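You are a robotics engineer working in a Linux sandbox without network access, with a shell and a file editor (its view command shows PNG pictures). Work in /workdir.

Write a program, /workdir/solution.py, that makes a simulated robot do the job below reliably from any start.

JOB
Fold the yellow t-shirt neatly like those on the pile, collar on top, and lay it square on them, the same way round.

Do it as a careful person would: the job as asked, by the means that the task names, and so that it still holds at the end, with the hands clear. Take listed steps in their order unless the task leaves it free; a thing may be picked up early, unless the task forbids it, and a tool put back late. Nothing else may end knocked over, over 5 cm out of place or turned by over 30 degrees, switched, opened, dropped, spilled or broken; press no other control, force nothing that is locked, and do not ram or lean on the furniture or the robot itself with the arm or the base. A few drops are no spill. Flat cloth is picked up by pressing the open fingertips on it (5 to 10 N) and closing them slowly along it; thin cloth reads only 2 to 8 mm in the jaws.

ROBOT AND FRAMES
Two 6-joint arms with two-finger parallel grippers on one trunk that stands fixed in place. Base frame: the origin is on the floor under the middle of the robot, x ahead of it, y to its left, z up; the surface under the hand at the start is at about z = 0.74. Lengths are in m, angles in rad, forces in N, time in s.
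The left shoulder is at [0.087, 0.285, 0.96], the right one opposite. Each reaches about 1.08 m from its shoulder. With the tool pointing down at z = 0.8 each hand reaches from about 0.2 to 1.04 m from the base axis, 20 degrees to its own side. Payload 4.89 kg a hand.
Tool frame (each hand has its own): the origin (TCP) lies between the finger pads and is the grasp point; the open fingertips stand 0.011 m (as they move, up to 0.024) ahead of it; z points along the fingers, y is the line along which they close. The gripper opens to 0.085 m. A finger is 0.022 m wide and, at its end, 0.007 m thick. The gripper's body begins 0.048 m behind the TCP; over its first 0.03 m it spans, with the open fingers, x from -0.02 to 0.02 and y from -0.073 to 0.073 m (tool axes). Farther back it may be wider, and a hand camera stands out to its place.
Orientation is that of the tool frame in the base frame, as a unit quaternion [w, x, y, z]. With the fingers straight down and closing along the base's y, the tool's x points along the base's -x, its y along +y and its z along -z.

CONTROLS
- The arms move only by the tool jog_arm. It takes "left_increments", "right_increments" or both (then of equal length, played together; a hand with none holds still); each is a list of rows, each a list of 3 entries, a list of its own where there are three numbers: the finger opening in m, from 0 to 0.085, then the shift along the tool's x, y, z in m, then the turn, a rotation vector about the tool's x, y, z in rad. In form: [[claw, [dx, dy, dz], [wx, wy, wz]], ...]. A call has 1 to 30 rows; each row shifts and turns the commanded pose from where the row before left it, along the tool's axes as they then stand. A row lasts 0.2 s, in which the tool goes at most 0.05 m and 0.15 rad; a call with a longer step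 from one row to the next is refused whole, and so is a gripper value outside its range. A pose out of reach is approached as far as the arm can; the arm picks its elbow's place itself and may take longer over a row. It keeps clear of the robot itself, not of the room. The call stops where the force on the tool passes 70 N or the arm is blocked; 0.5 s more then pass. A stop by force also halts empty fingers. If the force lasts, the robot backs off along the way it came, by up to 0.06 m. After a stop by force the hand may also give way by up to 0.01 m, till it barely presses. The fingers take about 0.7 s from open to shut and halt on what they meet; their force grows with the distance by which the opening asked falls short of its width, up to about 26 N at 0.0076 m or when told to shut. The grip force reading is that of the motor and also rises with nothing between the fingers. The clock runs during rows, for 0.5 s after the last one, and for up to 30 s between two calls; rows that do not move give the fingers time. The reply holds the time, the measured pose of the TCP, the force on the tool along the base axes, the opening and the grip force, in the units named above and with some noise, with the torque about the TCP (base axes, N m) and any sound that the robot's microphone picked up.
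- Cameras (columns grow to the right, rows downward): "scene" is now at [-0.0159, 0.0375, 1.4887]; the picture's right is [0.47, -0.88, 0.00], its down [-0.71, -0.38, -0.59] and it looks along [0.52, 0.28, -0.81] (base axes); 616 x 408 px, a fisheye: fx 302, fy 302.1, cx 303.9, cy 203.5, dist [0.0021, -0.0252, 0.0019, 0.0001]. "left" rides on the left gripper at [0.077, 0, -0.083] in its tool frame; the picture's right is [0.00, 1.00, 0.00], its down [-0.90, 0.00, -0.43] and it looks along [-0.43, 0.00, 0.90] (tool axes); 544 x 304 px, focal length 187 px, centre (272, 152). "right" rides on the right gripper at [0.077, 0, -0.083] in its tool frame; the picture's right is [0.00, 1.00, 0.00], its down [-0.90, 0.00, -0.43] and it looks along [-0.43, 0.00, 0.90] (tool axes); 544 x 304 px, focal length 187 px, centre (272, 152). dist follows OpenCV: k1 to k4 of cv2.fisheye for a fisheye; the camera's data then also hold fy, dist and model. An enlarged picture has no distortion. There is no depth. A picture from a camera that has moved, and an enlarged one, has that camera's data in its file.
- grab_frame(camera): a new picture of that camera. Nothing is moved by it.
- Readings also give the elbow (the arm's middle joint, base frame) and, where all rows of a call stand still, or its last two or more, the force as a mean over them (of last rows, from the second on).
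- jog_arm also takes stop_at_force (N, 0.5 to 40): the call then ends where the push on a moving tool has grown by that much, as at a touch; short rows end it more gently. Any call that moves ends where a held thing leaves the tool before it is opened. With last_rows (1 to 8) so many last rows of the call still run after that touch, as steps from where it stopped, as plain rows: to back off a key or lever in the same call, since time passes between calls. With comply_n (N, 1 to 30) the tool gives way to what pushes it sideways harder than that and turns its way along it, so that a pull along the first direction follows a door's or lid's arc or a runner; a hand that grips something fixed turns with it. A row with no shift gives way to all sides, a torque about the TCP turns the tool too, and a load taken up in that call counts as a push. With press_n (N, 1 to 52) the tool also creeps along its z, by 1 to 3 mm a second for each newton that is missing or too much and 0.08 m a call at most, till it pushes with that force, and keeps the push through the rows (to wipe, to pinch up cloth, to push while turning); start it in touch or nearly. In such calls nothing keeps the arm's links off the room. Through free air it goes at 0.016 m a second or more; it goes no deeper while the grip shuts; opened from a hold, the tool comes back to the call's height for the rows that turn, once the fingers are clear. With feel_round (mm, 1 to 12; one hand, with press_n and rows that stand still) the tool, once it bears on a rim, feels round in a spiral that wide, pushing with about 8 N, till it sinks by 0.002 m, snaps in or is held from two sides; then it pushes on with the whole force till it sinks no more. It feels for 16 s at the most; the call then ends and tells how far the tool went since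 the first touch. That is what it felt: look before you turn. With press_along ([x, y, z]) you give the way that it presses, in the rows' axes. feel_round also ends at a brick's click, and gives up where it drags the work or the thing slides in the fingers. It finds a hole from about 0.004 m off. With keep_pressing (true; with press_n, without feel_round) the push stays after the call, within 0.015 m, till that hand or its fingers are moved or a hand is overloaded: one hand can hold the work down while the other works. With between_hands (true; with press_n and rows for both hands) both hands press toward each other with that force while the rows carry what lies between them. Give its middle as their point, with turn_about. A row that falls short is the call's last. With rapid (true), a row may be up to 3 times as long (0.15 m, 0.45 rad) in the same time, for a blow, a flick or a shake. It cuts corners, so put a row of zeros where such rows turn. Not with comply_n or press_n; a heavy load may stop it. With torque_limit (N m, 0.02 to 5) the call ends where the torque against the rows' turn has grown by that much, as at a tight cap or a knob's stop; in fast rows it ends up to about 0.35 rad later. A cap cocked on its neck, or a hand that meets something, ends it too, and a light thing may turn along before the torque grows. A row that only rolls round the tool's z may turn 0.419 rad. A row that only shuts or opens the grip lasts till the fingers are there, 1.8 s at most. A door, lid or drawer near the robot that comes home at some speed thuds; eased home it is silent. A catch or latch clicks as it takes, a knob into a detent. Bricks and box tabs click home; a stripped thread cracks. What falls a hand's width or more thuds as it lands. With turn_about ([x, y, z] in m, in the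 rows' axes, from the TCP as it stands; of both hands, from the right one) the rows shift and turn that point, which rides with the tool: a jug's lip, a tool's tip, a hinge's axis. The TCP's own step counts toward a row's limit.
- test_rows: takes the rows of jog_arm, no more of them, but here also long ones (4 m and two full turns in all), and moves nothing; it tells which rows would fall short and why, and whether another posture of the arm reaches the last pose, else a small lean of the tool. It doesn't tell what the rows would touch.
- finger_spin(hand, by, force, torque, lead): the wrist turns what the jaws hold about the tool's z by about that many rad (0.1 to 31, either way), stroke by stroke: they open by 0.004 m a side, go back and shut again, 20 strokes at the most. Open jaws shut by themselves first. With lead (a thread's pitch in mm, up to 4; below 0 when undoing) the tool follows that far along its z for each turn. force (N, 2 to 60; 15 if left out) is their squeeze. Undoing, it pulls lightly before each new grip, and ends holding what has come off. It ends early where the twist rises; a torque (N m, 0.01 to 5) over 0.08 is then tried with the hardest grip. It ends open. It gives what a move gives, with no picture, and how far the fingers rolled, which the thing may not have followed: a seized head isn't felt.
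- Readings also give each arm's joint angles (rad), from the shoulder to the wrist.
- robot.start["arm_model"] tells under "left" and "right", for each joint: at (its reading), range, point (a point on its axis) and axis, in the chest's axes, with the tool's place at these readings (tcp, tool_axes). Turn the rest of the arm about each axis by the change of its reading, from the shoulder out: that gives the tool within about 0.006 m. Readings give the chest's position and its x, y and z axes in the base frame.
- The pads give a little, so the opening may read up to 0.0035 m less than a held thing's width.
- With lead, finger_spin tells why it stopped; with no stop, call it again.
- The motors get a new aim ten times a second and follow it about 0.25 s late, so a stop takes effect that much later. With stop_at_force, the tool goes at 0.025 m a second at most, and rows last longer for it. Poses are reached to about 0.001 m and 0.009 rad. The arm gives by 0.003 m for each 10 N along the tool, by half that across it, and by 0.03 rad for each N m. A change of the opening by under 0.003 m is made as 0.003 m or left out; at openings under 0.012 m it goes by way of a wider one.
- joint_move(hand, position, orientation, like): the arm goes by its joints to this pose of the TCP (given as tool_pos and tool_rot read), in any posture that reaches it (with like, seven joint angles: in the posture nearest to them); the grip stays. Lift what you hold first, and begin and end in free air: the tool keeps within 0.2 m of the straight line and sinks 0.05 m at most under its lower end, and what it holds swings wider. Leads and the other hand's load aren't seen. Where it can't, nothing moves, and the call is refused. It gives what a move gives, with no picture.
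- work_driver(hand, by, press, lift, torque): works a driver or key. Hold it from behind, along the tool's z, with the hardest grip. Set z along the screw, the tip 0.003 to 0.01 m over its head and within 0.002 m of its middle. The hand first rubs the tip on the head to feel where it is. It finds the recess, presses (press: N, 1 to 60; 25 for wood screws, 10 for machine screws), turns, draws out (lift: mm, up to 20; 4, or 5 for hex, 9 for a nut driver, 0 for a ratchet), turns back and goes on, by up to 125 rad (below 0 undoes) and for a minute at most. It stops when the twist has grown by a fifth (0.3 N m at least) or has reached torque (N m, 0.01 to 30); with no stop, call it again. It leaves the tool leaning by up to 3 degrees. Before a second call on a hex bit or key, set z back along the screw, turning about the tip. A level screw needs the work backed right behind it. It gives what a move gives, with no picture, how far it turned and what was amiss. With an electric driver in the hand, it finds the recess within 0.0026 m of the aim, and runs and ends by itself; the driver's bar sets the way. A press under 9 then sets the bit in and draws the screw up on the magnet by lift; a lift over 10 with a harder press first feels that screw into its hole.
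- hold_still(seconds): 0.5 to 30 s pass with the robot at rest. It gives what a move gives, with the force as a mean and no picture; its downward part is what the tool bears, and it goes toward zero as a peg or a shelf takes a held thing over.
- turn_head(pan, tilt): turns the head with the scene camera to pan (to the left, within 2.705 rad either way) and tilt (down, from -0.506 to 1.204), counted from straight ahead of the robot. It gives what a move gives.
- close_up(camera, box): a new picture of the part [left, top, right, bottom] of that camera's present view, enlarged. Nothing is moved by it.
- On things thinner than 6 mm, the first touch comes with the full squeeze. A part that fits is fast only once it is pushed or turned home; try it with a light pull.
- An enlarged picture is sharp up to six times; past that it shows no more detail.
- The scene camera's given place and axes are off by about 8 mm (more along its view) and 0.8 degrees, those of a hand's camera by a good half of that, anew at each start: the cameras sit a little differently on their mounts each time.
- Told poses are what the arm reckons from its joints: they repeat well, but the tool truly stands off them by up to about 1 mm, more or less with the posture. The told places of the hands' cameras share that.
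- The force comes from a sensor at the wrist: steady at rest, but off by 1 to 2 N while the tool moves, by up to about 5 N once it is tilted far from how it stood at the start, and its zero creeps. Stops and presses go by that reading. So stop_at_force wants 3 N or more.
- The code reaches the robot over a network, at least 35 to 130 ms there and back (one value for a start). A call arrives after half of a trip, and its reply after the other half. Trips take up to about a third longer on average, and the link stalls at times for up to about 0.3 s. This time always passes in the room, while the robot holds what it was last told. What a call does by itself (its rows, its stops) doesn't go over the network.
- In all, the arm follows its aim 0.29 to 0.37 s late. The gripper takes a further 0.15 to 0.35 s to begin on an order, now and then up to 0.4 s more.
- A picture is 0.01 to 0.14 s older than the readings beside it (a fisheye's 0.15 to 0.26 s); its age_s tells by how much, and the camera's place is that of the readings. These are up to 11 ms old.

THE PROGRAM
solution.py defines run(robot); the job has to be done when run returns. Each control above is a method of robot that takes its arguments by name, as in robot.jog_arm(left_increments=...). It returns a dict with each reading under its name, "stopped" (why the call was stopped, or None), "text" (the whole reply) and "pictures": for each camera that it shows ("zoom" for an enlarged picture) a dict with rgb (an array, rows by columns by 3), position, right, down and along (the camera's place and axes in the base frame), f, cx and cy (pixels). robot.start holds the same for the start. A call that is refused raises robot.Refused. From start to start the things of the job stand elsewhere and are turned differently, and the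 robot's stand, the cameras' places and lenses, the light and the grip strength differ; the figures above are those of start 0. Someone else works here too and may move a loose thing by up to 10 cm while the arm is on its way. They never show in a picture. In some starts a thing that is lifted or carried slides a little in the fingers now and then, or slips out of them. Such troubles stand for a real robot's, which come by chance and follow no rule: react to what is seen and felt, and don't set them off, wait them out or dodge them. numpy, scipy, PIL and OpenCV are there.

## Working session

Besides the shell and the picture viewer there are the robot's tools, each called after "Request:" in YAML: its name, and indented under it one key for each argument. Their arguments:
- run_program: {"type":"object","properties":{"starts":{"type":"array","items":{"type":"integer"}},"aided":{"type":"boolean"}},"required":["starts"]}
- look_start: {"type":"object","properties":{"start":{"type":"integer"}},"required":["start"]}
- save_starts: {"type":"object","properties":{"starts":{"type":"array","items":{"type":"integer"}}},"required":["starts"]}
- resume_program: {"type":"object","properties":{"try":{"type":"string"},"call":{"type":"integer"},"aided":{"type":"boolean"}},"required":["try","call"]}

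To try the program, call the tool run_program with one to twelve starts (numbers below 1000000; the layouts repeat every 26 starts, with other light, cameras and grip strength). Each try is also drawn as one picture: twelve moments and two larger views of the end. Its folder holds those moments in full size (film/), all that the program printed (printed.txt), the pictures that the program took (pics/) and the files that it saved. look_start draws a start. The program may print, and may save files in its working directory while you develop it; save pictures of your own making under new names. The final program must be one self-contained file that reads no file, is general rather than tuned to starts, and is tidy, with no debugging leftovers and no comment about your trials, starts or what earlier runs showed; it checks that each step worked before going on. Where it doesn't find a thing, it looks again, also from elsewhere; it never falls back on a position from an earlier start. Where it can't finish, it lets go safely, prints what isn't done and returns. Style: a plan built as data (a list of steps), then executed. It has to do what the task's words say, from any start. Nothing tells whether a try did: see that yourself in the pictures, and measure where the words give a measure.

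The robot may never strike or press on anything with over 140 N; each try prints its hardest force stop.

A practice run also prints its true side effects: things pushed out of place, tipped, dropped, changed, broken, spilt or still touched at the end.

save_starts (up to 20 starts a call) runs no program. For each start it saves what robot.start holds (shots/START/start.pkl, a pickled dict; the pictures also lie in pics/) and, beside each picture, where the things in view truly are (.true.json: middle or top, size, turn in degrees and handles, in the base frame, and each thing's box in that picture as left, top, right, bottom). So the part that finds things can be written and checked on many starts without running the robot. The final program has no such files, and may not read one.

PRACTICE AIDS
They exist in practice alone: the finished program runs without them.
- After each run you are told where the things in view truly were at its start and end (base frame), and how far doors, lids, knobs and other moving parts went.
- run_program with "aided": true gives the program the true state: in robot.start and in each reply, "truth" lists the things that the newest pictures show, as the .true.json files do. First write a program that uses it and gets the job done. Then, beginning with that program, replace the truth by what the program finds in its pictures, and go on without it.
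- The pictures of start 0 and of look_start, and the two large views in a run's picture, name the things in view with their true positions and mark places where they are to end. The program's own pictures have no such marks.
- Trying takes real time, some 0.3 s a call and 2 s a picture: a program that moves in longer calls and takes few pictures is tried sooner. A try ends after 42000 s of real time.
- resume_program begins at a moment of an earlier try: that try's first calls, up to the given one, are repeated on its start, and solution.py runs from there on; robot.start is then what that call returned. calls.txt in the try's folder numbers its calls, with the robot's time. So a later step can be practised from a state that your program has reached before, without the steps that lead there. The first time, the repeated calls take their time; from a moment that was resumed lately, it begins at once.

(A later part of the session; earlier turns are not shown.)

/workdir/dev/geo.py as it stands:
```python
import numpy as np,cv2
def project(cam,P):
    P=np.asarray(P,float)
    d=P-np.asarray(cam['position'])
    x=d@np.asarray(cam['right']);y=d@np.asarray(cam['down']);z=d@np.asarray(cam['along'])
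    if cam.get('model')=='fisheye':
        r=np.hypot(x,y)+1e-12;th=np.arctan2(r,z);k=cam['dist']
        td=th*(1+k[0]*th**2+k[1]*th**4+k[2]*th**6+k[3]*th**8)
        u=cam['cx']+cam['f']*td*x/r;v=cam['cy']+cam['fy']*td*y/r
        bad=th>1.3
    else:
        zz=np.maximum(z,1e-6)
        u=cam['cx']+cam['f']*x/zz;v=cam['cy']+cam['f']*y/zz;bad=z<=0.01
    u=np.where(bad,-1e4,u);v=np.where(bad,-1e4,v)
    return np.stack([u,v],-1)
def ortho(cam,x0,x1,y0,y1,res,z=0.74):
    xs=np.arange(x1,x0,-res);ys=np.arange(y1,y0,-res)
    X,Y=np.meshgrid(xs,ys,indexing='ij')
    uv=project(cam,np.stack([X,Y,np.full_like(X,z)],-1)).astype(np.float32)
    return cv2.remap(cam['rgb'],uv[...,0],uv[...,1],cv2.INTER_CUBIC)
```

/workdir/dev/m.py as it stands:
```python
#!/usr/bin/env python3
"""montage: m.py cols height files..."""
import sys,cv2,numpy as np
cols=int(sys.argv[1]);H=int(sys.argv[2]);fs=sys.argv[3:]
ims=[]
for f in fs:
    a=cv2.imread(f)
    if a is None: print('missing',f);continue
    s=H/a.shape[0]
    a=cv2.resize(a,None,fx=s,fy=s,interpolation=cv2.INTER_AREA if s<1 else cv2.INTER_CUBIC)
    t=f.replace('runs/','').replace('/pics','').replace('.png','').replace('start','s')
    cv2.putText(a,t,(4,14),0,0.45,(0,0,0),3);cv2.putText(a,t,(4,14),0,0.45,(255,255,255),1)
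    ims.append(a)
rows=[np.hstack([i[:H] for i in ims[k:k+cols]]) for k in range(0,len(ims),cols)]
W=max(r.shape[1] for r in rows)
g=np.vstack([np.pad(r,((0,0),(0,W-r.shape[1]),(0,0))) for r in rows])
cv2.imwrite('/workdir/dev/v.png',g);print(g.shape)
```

View /workdir/dev/v.png

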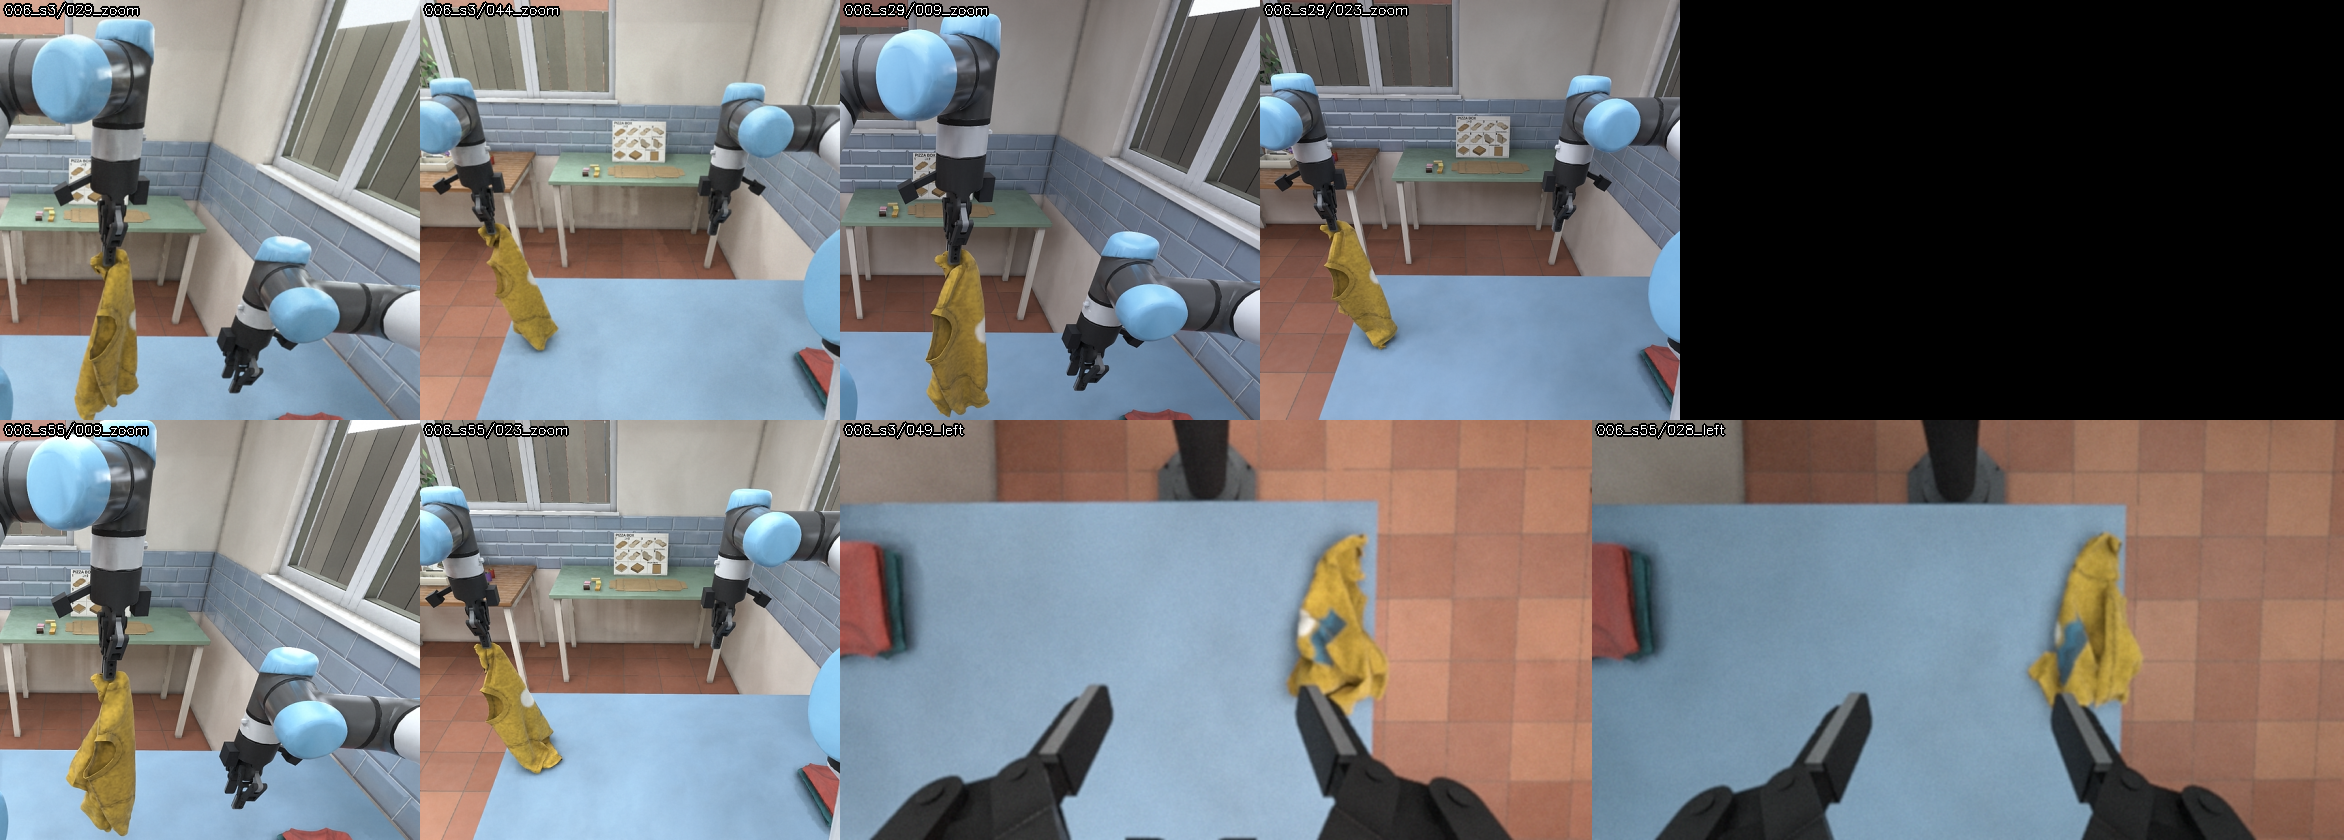

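```bash
cd /workdir; cat > dev/base.py <<'E'
import time, os, json, re, pickle
import numpy as np, cv2
from scipy.spatial.transform import Rotation as Rot
from geo import *
np.set_printoptions(precision=3, suppress=True, linewidth=160)
T0=time.time()
def log(*a):
    with open('log.txt','a') as f: print(f'[{time.time()-T0:5.0f}]',*a,file=f)
def START(): return int(re.search(r'start(\d+)',os.getcwd()).group(1))
def quat_R(q): return Rot.from_quat([q[1],q[2],q[3],q[0]]).as_matrix()
def Rz(a): return Rot.from_rotvec([0,0,a]).as_matrix()
DOWN=np.diag([-1.,1,-1]); TZ=0.74
def down(yaw=0,tilt=0): return Rz(yaw)@Rot.from_rotvec([0,-tilt,0]).as_matrix()@DOWN
at=lambda p,z:np.array([p[0],p[1],z])
unit=lambda v:np.asarray(v,float)/np.linalg.norm(v)
ang=lambda v:np.arctan2(v[1],v[0])
def ext(w): return np.interp(w,[0,.02,.04,.06,.085],[.024,.0242,.0225,.019,.011])
SIDE={'left':1,'right':-1}
def base(h): return np.array([0.06,0.42*SIDE[h],0.96])
def kin(h,p,R):
    z=R[:,2]; d=p-0.242*z-base(h); r=np.hypot(*d[:2]); rho=np.sqrt(max(r*r-0.134**2,1e-6))
    phi=ang(d)+SIDE[h]*np.arctan2(0.134,rho)
    e=np.array([np.cos(phi),np.sin(phi),0]); n=np.array([-e[1],e[0],0])
    j=unit(np.cross(z,n))
    dist=np.hypot(rho-0.1*j@e,d[2]-0.1*j[2])
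    q6=np.arctan2(np.cross(j,-R[:,0])@z,j@-R[:,0])
    return dist,q6,phi
def lean(h,p,R,limit=0.80):
    """least outward lean that brings the pose within reach"""
    d=unit(at(p-base(h),0)); ax=np.array([d[1],-d[0],0])
    for a in np.arange(0,1.3,0.05):
        Q=Rot.from_rotvec(ax*a).as_matrix()@R
        if kin(h,p,Q)[0]<limit: return Q
    log('OUT OF REACH',h,p); return Q
def jaw(h,p,closing):
    """tool down, closing along the given direction, wrist nearest its middle"""
    y=ang(closing)-np.pi/2; phi=kin(h,at(p,0.8),DOWN)[2]
    y=phi+(y-phi+np.pi/2)%np.pi-np.pi/2
    return y
def tee(rep):
    for t in rep.get('truth') or []:
        if 'yellow' in t['name']: return t
class Bot:
    def __init__(s,robot):
        s.r=robot; s.last=robot.start
        s.pose={h:(np.array(s.last[h+'_tool_pos']),quat_R(s.last[h+'_tool_rot'])) for h in SIDE}
        s.grip={h:(0.0 if s.last[h+'_grip_width']<0.02 else min(0.085,s.last[h+'_grip_width'])) for h in SIDE}
    def note(s,rep,tag=''):
        s.last=rep
        for h in SIDE:
            if h+'_tool_pos' in rep: s.pose[h]=(np.array(rep[h+'_tool_pos']),quat_R(rep[h+'_tool_rot']))
        extra=[l for l in rep['text'].split('\n') if not re.match(r'(left|right)[_ ]|chest|head|time_s',l)]
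        log(f"t={rep.get('time_s')} {tag}",*[f"{h[0]}:{np.array(rep.get(h+'_tool_pos'))} F{rep.get(h+'_wrist_force')} w{rep.get(h+'_grip_width')}" for h in SIDE],*[e[:200] for e in extra])
        return rep
    def rows(s,h,way):
        p,R=s.pose[h]; out=[]
        for (q,Q,g) in way:
            out.append([float(g),(R.T@(q-p)).tolist(),Rot.from_matrix(R.T@Q).as_rotvec().tolist()]); p,R=q,Q
        return out
    def path(s,ways,tag='',**kw):
        n=len(next(iter(ways.values())))
        for i in range(0,n,30):
            rep=s.r.jog_arm(**{h+'_increments':s.rows(h,ways[h][i:i+30]) for h in ways},**kw)
            s.note(rep,tag)
            if rep['stopped']: break
        for h,w in ways.items(): s.grip[h]=w[-1][2]
        return rep
    def go(s,step=0.045,turn=0.135,tag='',kw={},**targets):
        targets={h:(t if isinstance(t,list) else [t]) for h,t in targets.items()}
        cur={h:(*s.pose[h],s.grip[h]) for h in targets}
        ways={h:[] for h in targets}
        for k in range(len(next(iter(targets.values())))):
            nxt={}; n=1
            for h in targets:
                t=tuple(targets[h][k])+(None,)*3
                p=cur[h][0] if t[0] is None else np.array(t[0],float)
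                R=cur[h][1] if t[1] is None else t[1]
                if t[0] is not None: R=lean(h,p,R)
                g=cur[h][2] if t[2] is None else t[2]
                nxt[h]=(p,R,g)
                n=max(n,int(np.ceil(np.linalg.norm(p-cur[h][0])/step)),int(np.ceil(Rot.from_matrix(cur[h][1].T@R).magnitude()/turn)))
            for h in targets:
                rv=Rot.from_matrix(cur[h][1].T@nxt[h][1]).as_rotvec()
                for i in range(1,n+1):
                    f=i/n
                    ways[h].append((cur[h][0]+f*(nxt[h][0]-cur[h][0]),cur[h][1]@Rot.from_rotvec(f*rv).as_matrix(),nxt[h][2]))
            cur=nxt
        return s.path(ways,tag,**kw)
    def pic(s,cam):
        rep=s.r.grab_frame(camera=cam); s.seen=rep; t=tee(rep)
        if t: s.tee=t; log('pic',cam,{k:t[k] for k in('top_z','own_corners','neck','lies_open')})
        return rep['pictures'][cam]
    def zoom(s,cam,box): return s.r.close_up(camera=cam,box=[int(b) for b in box])['pictures']['zoom']
    def zoom_at(s,cam,P,half):
        p=s.pic(cam); u=project(p,P); H,W=p['rgb'].shape[:2]
        return s.zoom(cam,[max(0,u[0]-half),max(0,u[1]-half),min(W,u[0]+half),min(H,u[1]+half)])
    def corners(s): return np.array(s.tee['own_corners'])
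def pinch(b,grasps,opening=0.04,dz=0.0,above=0.83):
    b.go(**{h:[(at(p,above),down(y),opening),(at(p,TZ+0.04),)] for h,(p,y) in grasps.items()},tag='above')
    b.go(**{h:[(at(p,TZ+0.030+dz),),(at(p,TZ+0.025+dz),),(None,None,0)] for h,(p,y) in grasps.items()},tag='close')
def overview(b,c,h='left'):
    o='right' if h=='left' else 'left'
    b.go(**{h:([c[0]+0.0,c[1],1.13],down(0,-0.33),0.085),o:([0.42,0.5*SIDE[o],1.05],down(0))},tag='view')
    b.pic(h); b.zoom(h,[272-160,0,272+160,240])
E
cat > solution.py <<'E'
import sys,os
sys.path.insert(0,'/workdir/dev')
from base import *
V={3:(0,'hem',1),29:(0,'sleeve',1),55:(3,'hem',1),81:(0,'hem',-1),107:(0,'sleeve',-1),133:(3,'sleeve',-1)}
ey=np.array([0,1.,0]); ex=np.array([1.,0,0])
def spread(b,w,Ln,d,cy=-0.02,cx=0.62):
    m=np.array([cx+d*(Ln/2-0.02),cy,TZ+Ln+0.06])
    YL,YR=[jaw(h,m,ex) for h in('left','right')]
    YL,YR=b.yaw['left'],b.yaw['right']
    def P(m,w): return dict(left=(m+w*ey,down(YL)),right=(m-w*ey,down(YR)))
    def seq(*ps): return {h:[p[h] for p in ps] for h in SIDE}
    up={h:(at(b.pose[h][0],0.92),) for h in SIDE}
    b.go(**seq(up,P(m,w-0.02),P(m,w)),tag='lift2')
    b.zoom_at('scene',m-[0,0,0.15],130)
    m1=at(m,TZ+Ln-0.02); m2=at(m-d*ex*(Ln*0.45),TZ+0.55*Ln); m3=at(m-d*ex*(Ln+0.03),TZ+0.04)
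    b.go(**seq(P(m1,w),P(m2,w),P(m3,w)),tag='lay')
    b.go(left=[(None,None,0.04),(at(m3+(w+0.02)*ey,0.92),)],right=[(None,None,0.04),(at(m3-(w+0.02)*ey,0.92),)],tag='release')
def run(robot):
    k,second,d=V[START()]
    b=Bot(robot)
    t=tee(robot.start); c=np.array(t['centre']); oc=np.array(t['own_corners'])
    robot.turn_head(pan=0.0,tilt=0.75)
    L=oc[2]; u=unit(at(L-c,0)); gl=L-0.005*u
    yaw=ang(u)+np.pi
    b.go(right=([0.55,-0.45,1.0],down(np.pi/2),0.04),left=(at(gl,0.95),down(yaw),0.04))
    pinch(b,{'left':(gl,yaw)})
    Ln=0.45
    b.go(left=[(at(gl,1.0),),([0.6,-0.15,1.22],down(-np.pi/2))],tag='lift')
    b.go(left=[([0.6,-0.18,TZ+Ln-0.03],),([0.6,-0.18+0.4*Ln,TZ+0.6*Ln],down(-np.pi/2)),([0.6,-0.18+1.0*Ln,0.80],down(-np.pi/2))],tag='drag')
    b.zoom_at('scene',[0.6,0.05,0.76],100)
    oc=b.corners()
    u=unit(at(oc[k]-np.array(b.tee['centre']),0)); gr=oc[k]-0.015*u
    b.go(right=(at(gr,0.95),down(np.pi/2))); b.pic('right')
    pinch(b,{'right':(gr,np.pi/2)})
    b.pic('right')
    b.yaw=dict(left=-np.pi/2,right=np.pi/2)
    spread(b,0.215 if k==0 else 0.18,0.26 if k==0 else 0.38,d)
    overview(b,[0.62,-0.02])
    for rep in range(2):
        oc=b.corners(); c=np.array(b.tee['centre'])
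        A,B=(oc[0],oc[1]) if second=='hem' else (oc[2],oc[3])
        if A[1]<B[1]: A,B=B,A
        g={}
        for h,p in(('left',A),('right',B)):
            u=unit(at(c-p,0)); q=p+0.02*u
            y=ang(u); y0=-np.pi/2*SIDE[h]; y=y0+(y-y0+np.pi/2)%np.pi-np.pi/2
            g[h]=(q,y)
        b.go(**{h:(at(g[h][0],0.95),down(g[h][1]),0.04) for h in SIDE})
        pinch(b,g)
        spread(b,0.12 if second=='hem' else 0.18,0.40,1)
        overview(b,[0.62,-0.02])
E
```

```text
(no output)
```

Request:
run_program:
  starts: [3,29,55,81,107,133]
  aided: true

```text
start 3: the program ran to its end; ended at 85 s after 43 calls; force stops 0; side effects: none; picture: runs/007_start3/film.png
truly, at the start (base frame, m): yellow t-shirt middle [0.593, 0.069, 0.774], its own corners (two of the hem, then the upper outer ends) [[0.576, 0.036, 0.741], [0.576, 0.096, 0.741], [0.546, 0.158, 0.741], [0.644, 0.026, 0.741]], the middle of its top edge [0.589, 0.1, 0.803], 17% lying open
truly, at the end (base frame, m): yellow t-shirt middle [0.564, 0.07, 0.754], its own corners (two of the hem, then the upper outer ends) [[0.625, 0.162, 0.767], [0.366, 0.119, 0.743], [0.615, 0.056, 0.78], [0.757, 0.101, 0.747]], the middle of its top edge [0.698, -0.006, 0.746], 42% lying open; folded red t-shirt middle [0.545, -0.665, 0.771], turned -89.0 degrees; folded teal t-shirt middle [0.555, -0.661, 0.75], turned -91.0 degrees

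start 29: the program ran to its end; ended at 81 s after 43 calls; force stops 0; side effects: none; picture: runs/007_start29/film.png
truly, at the start (base frame, m): yellow t-shirt middle [0.593, 0.069, 0.774], its own corners (two of the hem, then the upper outer ends) [[0.576, 0.036, 0.741], [0.576, 0.096, 0.741], [0.546, 0.158, 0.741], [0.644, 0.026, 0.741]], the middle of its top edge [0.589, 0.1, 0.803], 17% lying open
truly, at the end (base frame, m): yellow t-shirt middle [0.419, -0.058, 0.753], its own corners (two of the hem, then the upper outer ends) [[0.453, -0.235, 0.742], [0.565, -0.034, 0.753], [0.379, 0.188, 0.748], [0.369, -0.224, 0.767]], the middle of its top edge [0.496, -0.011, 0.742], 39% lying open; folded red t-shirt middle [0.545, -0.665, 0.771], turned -89.0 degrees; folded teal t-shirt middle [0.555, -0.661, 0.75], turned -91.0 degrees

start 55: the program ran to its end; ended at 92 s after 43 calls; force stops 0; side effects: none; picture: runs/007_start55/film.png
truly, at the start (base frame, m): yellow t-shirt middle [0.593, 0.069, 0.774], its own corners (two of the hem, then the upper outer ends) [[0.576, 0.036, 0.741], [0.576, 0.096, 0.741], [0.546, 0.158, 0.741], [0.644, 0.026, 0.741]], the middle of its top edge [0.589, 0.1, 0.803], 17% lying open
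truly, at the end (base frame, m): yellow t-shirt middle [0.548, -0.026, 0.749], its own corners (two of the hem, then the upper outer ends) [[0.372, -0.162, 0.742], [0.358, 0.115, 0.767], [0.697, 0.037, 0.75], [0.567, -0.171, 0.748]], the middle of its top edge [0.739, -0.055, 0.742], 70% lying open; folded red t-shirt middle [0.545, -0.665, 0.771], turned -89.0 degrees; folded teal t-shirt middle [0.555, -0.661, 0.75], turned -91.0 degrees

start 81: the program ran to its end; ended at 83 s after 43 calls; force stops 0; side effects: none; picture: runs/007_start81/film.png
truly, at the start (base frame, m): yellow t-shirt middle [0.593, 0.069, 0.774], its own corners (two of the hem, then the upper outer ends) [[0.576, 0.037, 0.741], [0.576, 0.096, 0.741], [0.546, 0.158, 0.741], [0.644, 0.027, 0.741]], the middle of its top edge [0.589, 0.1, 0.803], 17% lying open
truly, at the end (base frame, m): yellow t-shirt middle [0.462, -0.032, 0.753], its own corners (two of the hem, then the upper outer ends) [[0.348, -0.157, 0.748], [0.344, 0.127, 0.73], [0.691, 0.086, 0.743], [0.337, -0.136, 0.722]], the middle of its top edge [0.506, 0.025, 0.753], 46% lying open; folded red t-shirt middle [0.545, -0.664, 0.771], turned -89.0 degrees; folded teal t-shirt middle [0.555, -0.66, 0.75], turned -91.0 degrees

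start 107: the program ran to its end; ended at 89 s after 43 calls; force stops 0; side effects: none; picture: runs/007_start107/film.png
truly, at the start (base frame, m): yellow t-shirt middle [0.593, 0.069, 0.774], its own corners (two of the hem, then the upper outer ends) [[0.576, 0.037, 0.741], [0.576, 0.096, 0.741], [0.546, 0.158, 0.741], [0.644, 0.027, 0.741]], the middle of its top edge [0.589, 0.1, 0.803], 17% lying open
truly, at the end (base frame, m): yellow t-shirt middle [0.422, -0.022, 0.752], its own corners (two of the hem, then the upper outer ends) [[0.385, -0.154, 0.75], [0.569, -0.058, 0.742], [0.384, 0.182, 0.775], [0.36, -0.229, 0.751]], the middle of its top edge [0.445, 0.014, 0.742], 42% lying open; folded red t-shirt middle [0.545, -0.664, 0.771], turned -89.0 degrees; folded teal t-shirt middle [0.555, -0.66, 0.75], turned -91.0 degrees

start 133: the program ran to its end; ended at 89 s after 43 calls; force stops 0; side effects: none; picture: runs/007_start133/film.png
truly, at the start (base frame, m): yellow t-shirt middle [0.593, 0.069, 0.774], its own corners (two of the hem, then the upper outer ends) [[0.576, 0.036, 0.741], [0.576, 0.096, 0.741], [0.546, 0.158, 0.741], [0.644, 0.026, 0.741]], the middle of its top edge [0.589, 0.1, 0.803], 17% lying open
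truly, at the end (base frame, m): yellow t-shirt middle [0.461, 0.004, 0.751], its own corners (two of the hem, then the upper outer ends) [[0.67, -0.146, 0.75], [0.636, 0.171, 0.751], [0.368, 0.187, 0.751], [0.364, -0.224, 0.749]], the middle of its top edge [0.392, 0.028, 0.742], 68% lying open; folded red t-shirt middle [0.545, -0.665, 0.771], turned -89.0 degrees; folded teal t-shirt middle [0.555, -0.661, 0.75], turned -91.0 degrees
```

```bash
cd /workdir; cut -c1-230 runs/007_start55/log.txt; cat > dev/zs.py <<'E'
import sys,cv2,numpy as np,glob
# zs.py height pattern run...
H=int(sys.argv[1]);pat=sys.argv[2];rows=[]
for r in sys.argv[3:]:
    ims=[]
    for f in sorted(sum([glob.glob(f'{r}/{p}') for p in pat.split(',')],[])):
        a=cv2.imread(f);s=H/a.shape[0]
        if a.shape[1]==544 and 'zoom' in f: a=a[:,70:-70]
        a=cv2.resize(a,(int(a.shape[1]*s),H),interpolation=cv2.INTER_AREA if s<1 else cv2.INTER_CUBIC)
        t=f.replace('runs/','').replace('/pics','').replace('.png','').replace('start','s')
        cv2.putText(a,t,(4,14),0,0.45,(0,0,0),3);cv2.putText(a,t,(4,14),0,0.45,(255,255,255),1);ims.append(a)
    if ims: rows.append(np.hstack(ims))
W=max(r.shape[1] for r in rows)
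g=np.vstack([np.pad(r,((0,0),(0,W-r.shape[1]),(0,0))) for r in rows])
cv2.imwrite('/workdir/dev/v.png',g);print(g.shape)
E
python3 dev/zs.py 250 'pics/*zoom.png' runs/007_start{3,29,55,81,107,133}
```

```text
[    6] t=4.3  l:[0.548 0.153 0.949] F[0.4, 0.0, -0.1] w0.04 r:[ 0.55  -0.451  1.   ] F[0.2, 0.0, 0.0] w0.0403
[   15] t=6.0 above l:[0.549 0.153 0.78 ] F[0.4, 0.2, 0.0] w0.04 r:[ 0.55 -0.45  1.  ] F[0.3, -0.6, 0.5] w0.0403
[   85] t=9.5 close l:[0.549 0.154 0.769] F[-1.0, -1.4, 7.0] w0.0076 r:[ 0.55 -0.45  1.  ] F[0.3, -0.5, 0.6] w0.0403
[  177] t=13.4 lift l:[ 0.602 -0.153  1.215] F[0.2, -0.7, -2.1] w0.0072 r:[ 0.55 -0.45  1.  ] F[0.6, 0.1, 0.0] w0.0403
[  257] t=17.4 drag l:[0.602 0.269 0.799] F[0.2, -1.1, -0.5] w0.0072 r:[ 0.55 -0.45  1.  ] F[0.2, 0.0, -0.3] w0.0403
[  261] pic scene {'top_z': 0.804, 'own_corners': [[0.594, -0.088, 0.742], [0.608, 0.07, 0.742], [0.601, 0.279, 0.775], [0.558, -0.131, 0.746]], 'neck': [0.525, 0.117, 0.742], 'lies_open': 0.34}
[  338] t=20.9  l:[0.602 0.269 0.8  ] F[0.2, -0.6, -0.4] w0.0072 r:[ 0.562 -0.117  0.951] F[0.6, -0.4, 0.3] w0.0403
[  342] pic right {'top_z': 0.803, 'own_corners': [[0.594, -0.088, 0.742], [0.608, 0.07, 0.742], [0.601, 0.278, 0.775], [0.558, -0.131, 0.746]], 'neck': [0.525, 0.117, 0.742], 'lies_open': 0.34}
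[  395] t=23.6 above l:[0.602 0.269 0.8  ] F[0.0, -0.5, -0.7] w0.0072 r:[ 0.561 -0.116  0.78 ] F[0.2, -0.2, 0.3] w0.0403
[  454] t=26.0 close l:[0.602 0.269 0.8  ] F[0.0, -0.4, -0.9] w0.0072 r:[ 0.563 -0.116  0.769] F[2.3, -1.0, 10.3] w0.0043
[  457] pic right {'top_z': 0.803, 'own_corners': [[0.588, -0.088, 0.741], [0.608, 0.07, 0.742], [0.601, 0.279, 0.775], [0.562, -0.133, 0.751]], 'neck': [0.524, 0.118, 0.742], 'lies_open': 0.33}
[  552] t=30.4 lift2 l:[0.791 0.161 1.179] F[0.2, -0.3, -0.3] w0.0072 r:[ 0.791 -0.199  1.174] F[0.6, 0.6, -0.2] w0.0043
[  557] pic scene {'top_z': 1.179, 'own_corners': [[0.813, -0.168, 0.888], [0.809, 0.117, 0.889], [0.791, 0.17, 1.155], [0.789, -0.216, 1.156]], 'neck': [0.73, 0.016, 1.083], 'lies_open': 0.23}
[  646] t=34.6 lay l:[0.381 0.162 0.78 ] F[0.1, 0.0, 0.0] w0.0072 r:[ 0.379 -0.198  0.781] F[0.7, 0.2, 0.1] w0.0043
[  677] t=37.0 release l:[0.379 0.18  0.92 ] F[0.1, -0.5, -0.5] w0.0403 r:[ 0.38 -0.22  0.92] F[-0.1, 0.1, -0.3] w0.0403
[  688] t=40.2 view l:[ 0.62  -0.021  1.131] F[-2.0, 0.3, 1.2] w0.085 r:[ 0.419 -0.501  1.049] F[0.5, -0.3, 0.1] w0.0403
[  689] pic left {'top_z': 0.788, 'own_corners': [[0.655, -0.177, 0.744], [0.652, 0.12, 0.749], [0.357, 0.187, 0.75], [0.36, -0.213, 0.753]], 'neck': [0.359, 0.027, 0.742], 'lies_open': 0.69}
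[  698] t=45.9  l:[0.636 0.108 0.949] F[-0.2, 0.0, -0.1] w0.04 r:[ 0.639 -0.163  0.952] F[0.4, 0.0, 0.4] w0.0403
[  712] t=48.5 above l:[0.636 0.108 0.781] F[0.5, 0.0, -0.1] w0.04 r:[ 0.639 -0.164  0.78 ] F[0.4, 0.3, 0.5] w0.0403
[  818] t=55.0 close l:[0.636 0.108 0.767] F[0.0, -0.3, 4.1] w0.0029 r:[ 0.64  -0.163  0.766] F[0.6, 1.8, 3.2] w0.004
[  877] t=58.5 lift2 l:[0.799 0.099 1.198] F[1.4, -1.2, -1.1] w0.0029 r:[ 0.801 -0.137  1.198] F[0.1, -0.3, 0.2] w0.0036
[  881] pic scene {'top_z': 1.191, 'own_corners': [[0.804, -0.157, 1.173], [0.806, 0.122, 1.183], [0.799, 0.063, 0.851], [0.815, -0.141, 0.862]], 'neck': [0.783, -0.014, 0.777], 'lies_open': 0.18}
[  948] t=62.8 lay l:[0.37 0.1  0.78] F[0.6, 0.3, 0.0] w0.0029 r:[ 0.368 -0.14   0.782] F[1.0, 0.1, 0.6] w0.0036
[  976] t=65.1 release l:[0.369 0.12  0.92 ] F[0.1, 0.1, -0.1] w0.04 r:[ 0.369 -0.161  0.92 ] F[0.5, -0.4, -0.2] w0.0396
[  991] t=68.5 view l:[ 0.621 -0.02   1.131] F[-1.3, 0.7, 0.5] w0.0853 r:[ 0.42  -0.499  1.051] F[0.7, -0.2, 0.6] w0.0396
[  992] pic left {'top_z': 0.773, 'own_corners': [[0.363, -0.16, 0.758], [0.358, 0.124, 0.754], [0.674, 0.067, 0.746], [0.657, -0.156, 0.758]], 'neck': [0.741, -0.016, 0.742], 'lies_open': 0.74}
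[  999] t=72.2  l:[0.373 0.113 0.95 ] F[0.6, -0.4, -0.1] w0.0403 r:[ 0.378 -0.149  0.949] F[0.0, -0.5, 0.2] w0.0396
[ 1017] t=74.8 above l:[0.374 0.113 0.78 ] F[-0.1, 0.4, 0.0] w0.0403 r:[ 0.378 -0.146  0.78 ] F[0.5, -0.3, 0.5] w0.0396
[ 1052] t=77.2 close l:[0.374 0.111 0.768] F[-0.8, -1.8, 8.4] w0.0029 r:[ 0.38  -0.147  0.768] F[-0.6, 0.5, 9.8] w0.0025
[ 1117] t=81.5 lift2 l:[0.802 0.098 1.195] F[0.4, -0.3, -1.3] w0.0029 r:[ 0.8   -0.139  1.195] F[-0.8, -0.1, 0.0] w0.0025
[ 1121] pic scene {'top_z': 1.191, 'own_corners': [[0.794, -0.153, 1.169], [0.804, 0.109, 1.187], [0.842, 0.049, 0.852], [0.819, -0.161, 0.91]], 'neck': [0.765, -0.058, 0.811], 'lies_open': 0.14}
[ 1186] t=85.5 lay l:[0.371 0.101 0.778] F[0.3, 0.0, 0.3] w0.0029 r:[ 0.369 -0.139  0.781] F[0.7, 0.5, 0.4] w0.0025
[ 1213] t=87.9 release l:[0.369 0.12  0.92 ] F[-0.4, -0.4, -0.3] w0.0396 r:[ 0.37 -0.16  0.92] F[0.3, 0.1, 0.0] w0.0403
[ 1221] t=91.3 view l:[ 0.62  -0.02   1.131] F[-2.0, -0.1, 1.3] w0.085 r:[ 0.42  -0.5    1.051] F[0.1, 0.1, 0.5] w0.0403
[ 1221] pic left {'top_z': 0.783, 'own_corners': [[0.372, -0.162, 0.742], [0.358, 0.115, 0.767], [0.697, 0.037, 0.75], [0.567, -0.171, 0.748]], 'neck': [0.739, -0.055, 0.742], 'lies_open': 0.7}
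(1500, 1996, 3)
```

View /workdir/dev/v.png

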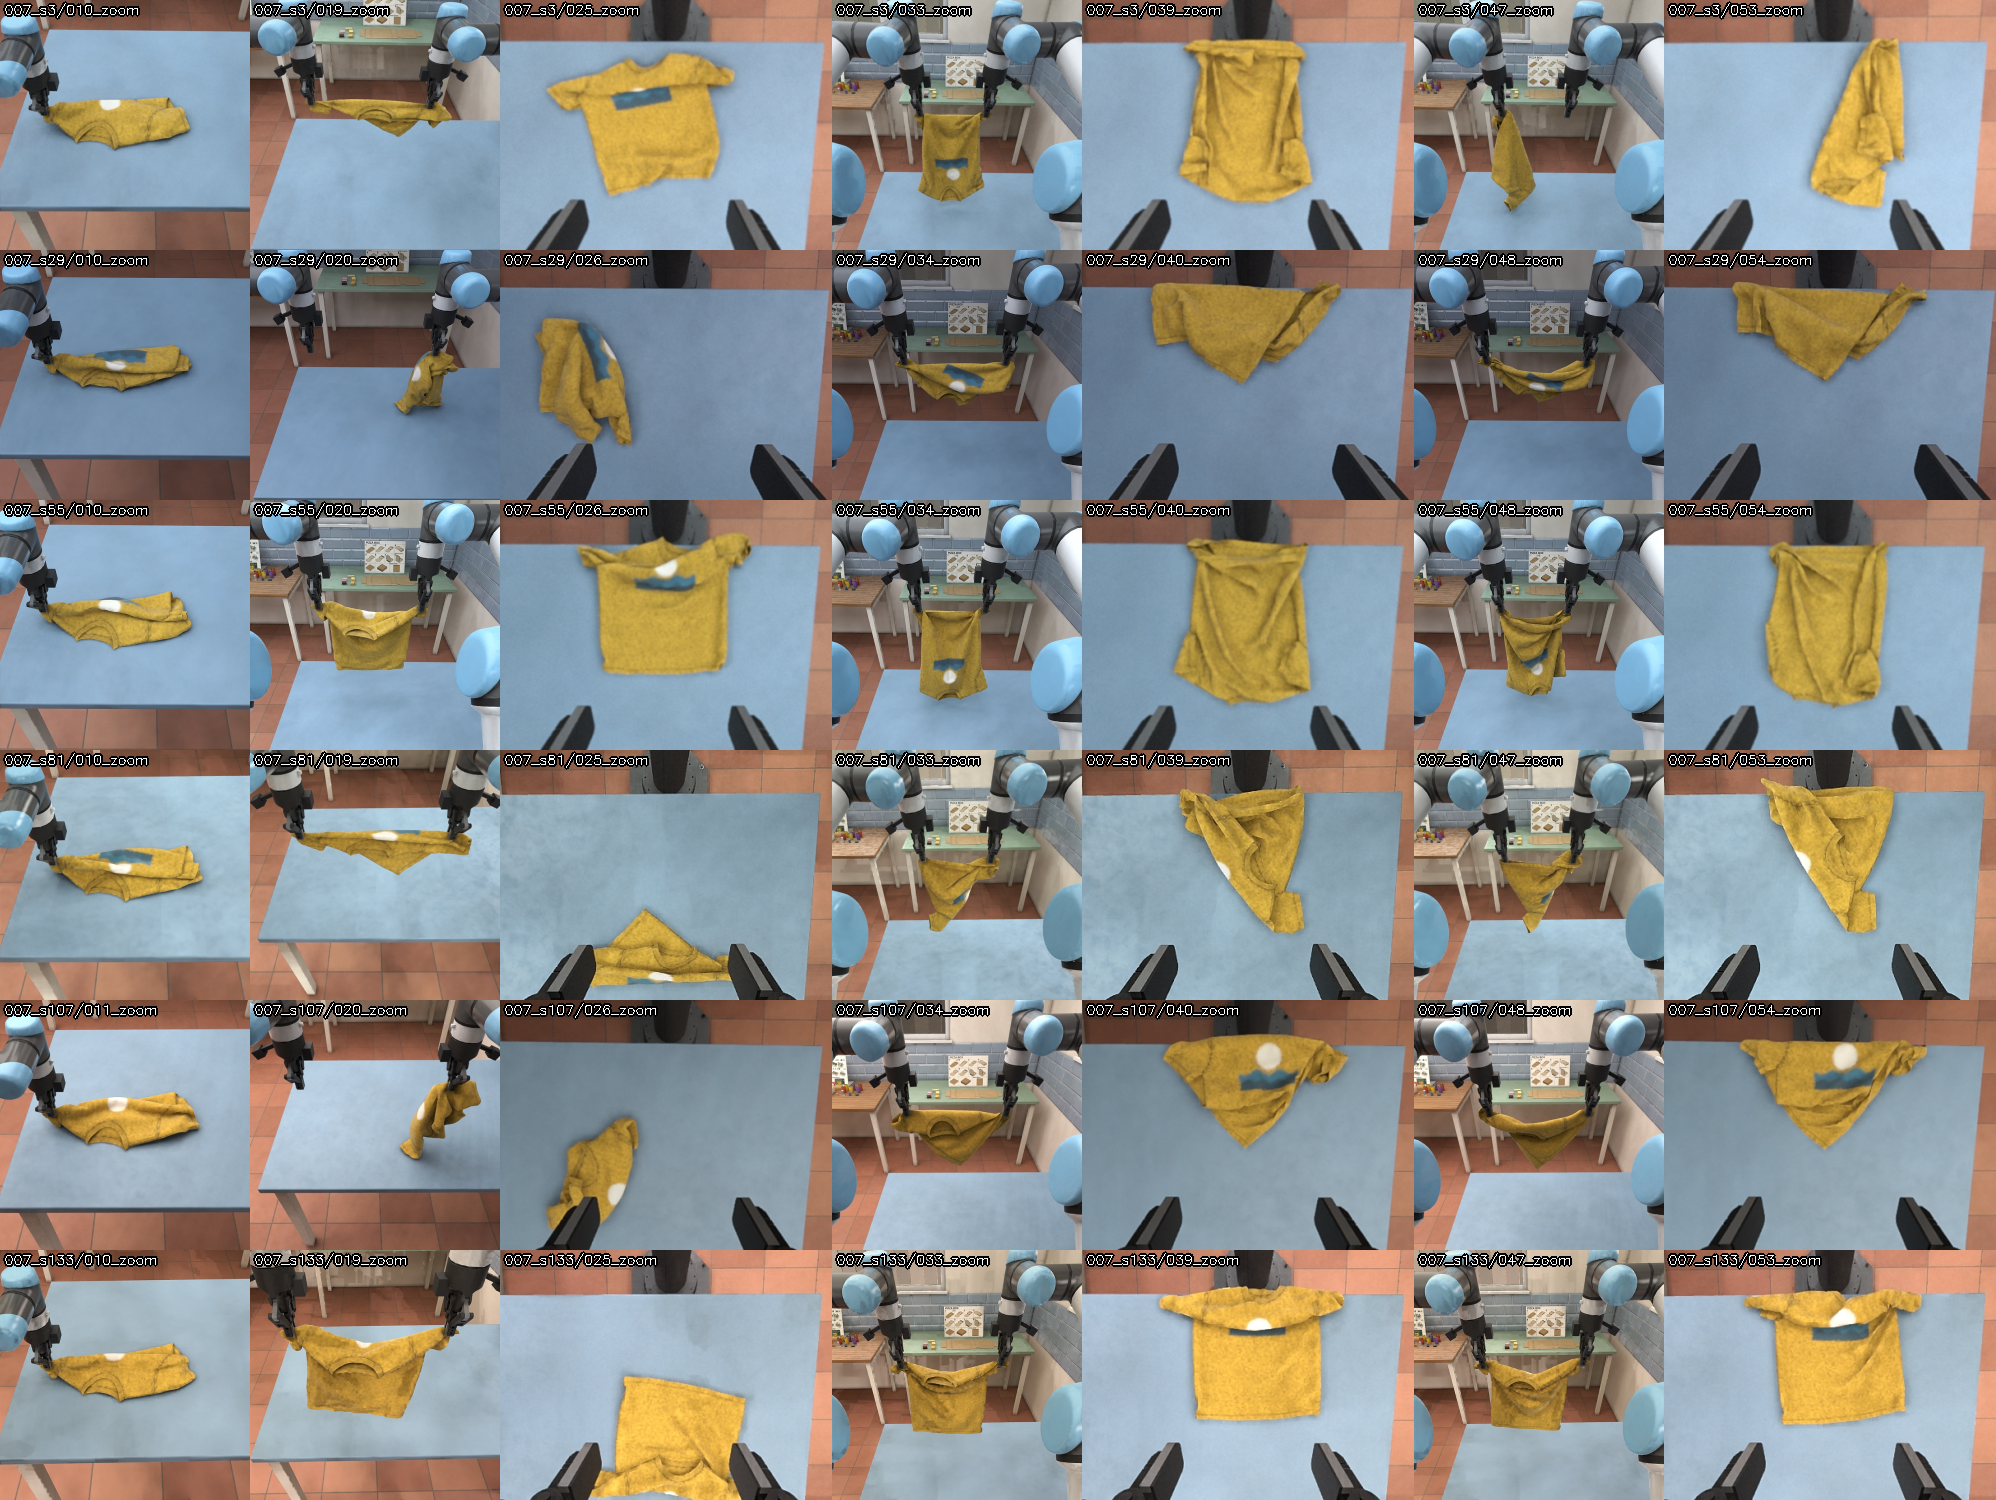

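```bash
cd /workdir; python3 dev/m.py 3 480 runs/007_start55/pics/{010,020,034}_zoom.png runs/007_start133/pics/{010,019}_zoom.png runs/007_start3/pics/033_zoom.png runs/007_start133/pics/039_zoom.png runs/007_start3/pics/039_zoom.png runs/007_start55/pics/{012,015}_right.png runs/007_start29/pics/01[1-7]_right.png; ls runs/007_start55/pics/ | grep png | tr '\n' ' '; grep -h "lift2\|close" runs/007_start{3,29,107}/log.txt | cut -c1-250
```

```text
missing runs/007_start55/pics/015_right.png
(1920, 2577, 3)
000_left.png 000_right.png 000_scene.png 009_scene.png 010_zoom.png 012_right.png 016_right.png 019_scene.png 020_zoom.png 025_left.png 026_zoom.png 033_scene.png 034_zoom.png 039_left.png 040_zoom.png 047_scene.png 048_zoom.png 053_left.png 054_zoom.png [   64] t=8.6 close l:[0.549 0.154 0.768] F[-0.8, 0.3, 7.6] w0.0064 r:[ 0.549 -0.45   1.   ] F[-0.6, 1.0, 0.1] w0.0404
[  451] t=24.3 close l:[0.603 0.27  0.8  ] F[0.2, -0.8, 0.3] w0.006 r:[ 0.595 -0.036  0.773] F[-1.4, 1.0, 17.6] w0.0088
[  546] t=27.4 lift2 l:[0.73  0.185 1.06 ] F[-0.3, -26.6, -1.4] w0.0052 r:[ 0.728 -0.228  1.054] F[0.1, 27.2, 1.0] w0.0076
[  800] t=49.8 close l:[0.658 0.072 0.767] F[0.0, 0.3, 5.1] w0.0028 r:[ 0.708 -0.147  0.766] F[-0.9, -0.1, 5.2] w0.0036
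[  862] t=53.4 lift2 l:[0.8   0.1   1.198] F[-0.1, -0.8, 0.6] w0.0024 r:[ 0.8   -0.141  1.198] F[-0.6, 0.3, 0.6] w0.0036
[ 1009] t=70.0 close l:[0.41  0.091 0.768] F[-1.0, -1.6, 10.7] w0.0036 r:[ 0.392 -0.151  0.768] F[-2.0, 3.2, 9.5] w0.0
[ 1082] t=74.5 lift2 l:[0.799 0.099 1.196] F[-0.2, 0.1, 0.2] w0.0032 r:[ 0.799 -0.139  1.196] F[-0.8, -0.3, 1.8] w0.0
[   86] t=9.4 close l:[0.549 0.153 0.769] F[-1.5, 0.2, 7.7] w0.008 r:[ 0.55  -0.45   0.999] F[1.0, -0.1, -0.4] w0.04
[  506] t=26.5 close l:[0.602 0.27  0.8  ] F[-0.1, -0.4, 0.2] w0.0072 r:[ 0.614 -0.021  0.772] F[-3.1, 1.0, 17.9] w0.0076
[  580] t=29.4 lift2 l:[0.732 0.195 1.059] F[0.0, -0.1, 0.3] w0.0004 r:[ 0.73  -0.236  1.053] F[0.5, 0.2, -1.0] w0.0048 stopped in row 11 (left hand): the held thing left the tool; the commanded pose is now the measured one
[  740] t=46.5 close l:[ 0.694 -0.13   0.769] F[-0.7, 0.8, 6.3] w0.0052 r:[ 0.534 -0.268  0.768] F[-0.2, 0.7, 8.4] w0.0044
[  816] t=50.1 lift2 l:[0.798 0.161 1.197] F[0.2, -0.5, 0.0] w0.0052 r:[ 0.799 -0.202  1.198] F[0.2, 1.1, -0.4] w0.004
[ 1030] t=67.7 close l:[0.375 0.158 0.767] F[0.1, 0.4, 3.6] w0.0048 r:[ 0.39  -0.206  0.77 ] F[2.4, -0.7, 13.9] w0.008
[ 1124] t=71.9 lift2 l:[0.799 0.159 1.199] F[0.0, 0.6, 0.6] w0.0048 r:[ 0.801 -0.198  1.192] F[-0.2, 0.6, -0.7] w0.0076
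[  157] t=12.7 close l:[0.548 0.152 0.769] F[-1.5, -0.6, 7.6] w0.0072 r:[ 0.549 -0.45   1.   ] F[0.0, 0.1, 0.2] w0.0401
[  615] t=31.7 close l:[0.6   0.269 0.799] F[-0.3, -1.2, -1.2] w0.0067 r:[ 0.614 -0.046  0.769] F[-0.7, -1.7, 10.6] w0.0079
[  695] t=34.8 lift2 l:[0.511 0.193 1.06 ] F[0.3, 0.0, -0.9] w0.0007 r:[ 0.508 -0.234  1.056] F[0.3, 0.1, -0.7] w0.0077 stopped in row 11 (left hand): the held thing left the tool; the commanded pose is now the measured one
[  922] t=52.8 close l:[ 0.606 -0.111  0.769] F[-0.6, -2.1, 7.4] w0.0043 r:[ 0.746 -0.295  0.769] F[0.5, -0.5, 11.0] w0.0031
[  997] t=56.5 lift2 l:[0.798 0.158 1.198] F[0.0, -3.4, -1.1] w0.0043 r:[ 0.802 -0.197  1.194] F[-0.1, 3.1, -0.2] w0.0029
[ 1225] t=75.0 close l:[0.398 0.165 0.768] F[-0.6, -2.4, 9.1] w0.0055 r:[ 0.38  -0.199  0.768] F[-1.8, 1.2, 8.5] w0.0053
[ 1304] t=79.2 lift2 l:[0.799 0.155 1.196] F[-0.3, -1.1, -0.8] w0.0048 r:[ 0.801 -0.197  1.196] F[-0.2, 0.2, -0.7] w0.0048[ WARN:0@0.092] global loadsave.cpp:275 findDecoder imread_('runs/007_start55/pics/015_right.png'): can't open/read file: check file path/integrity
```

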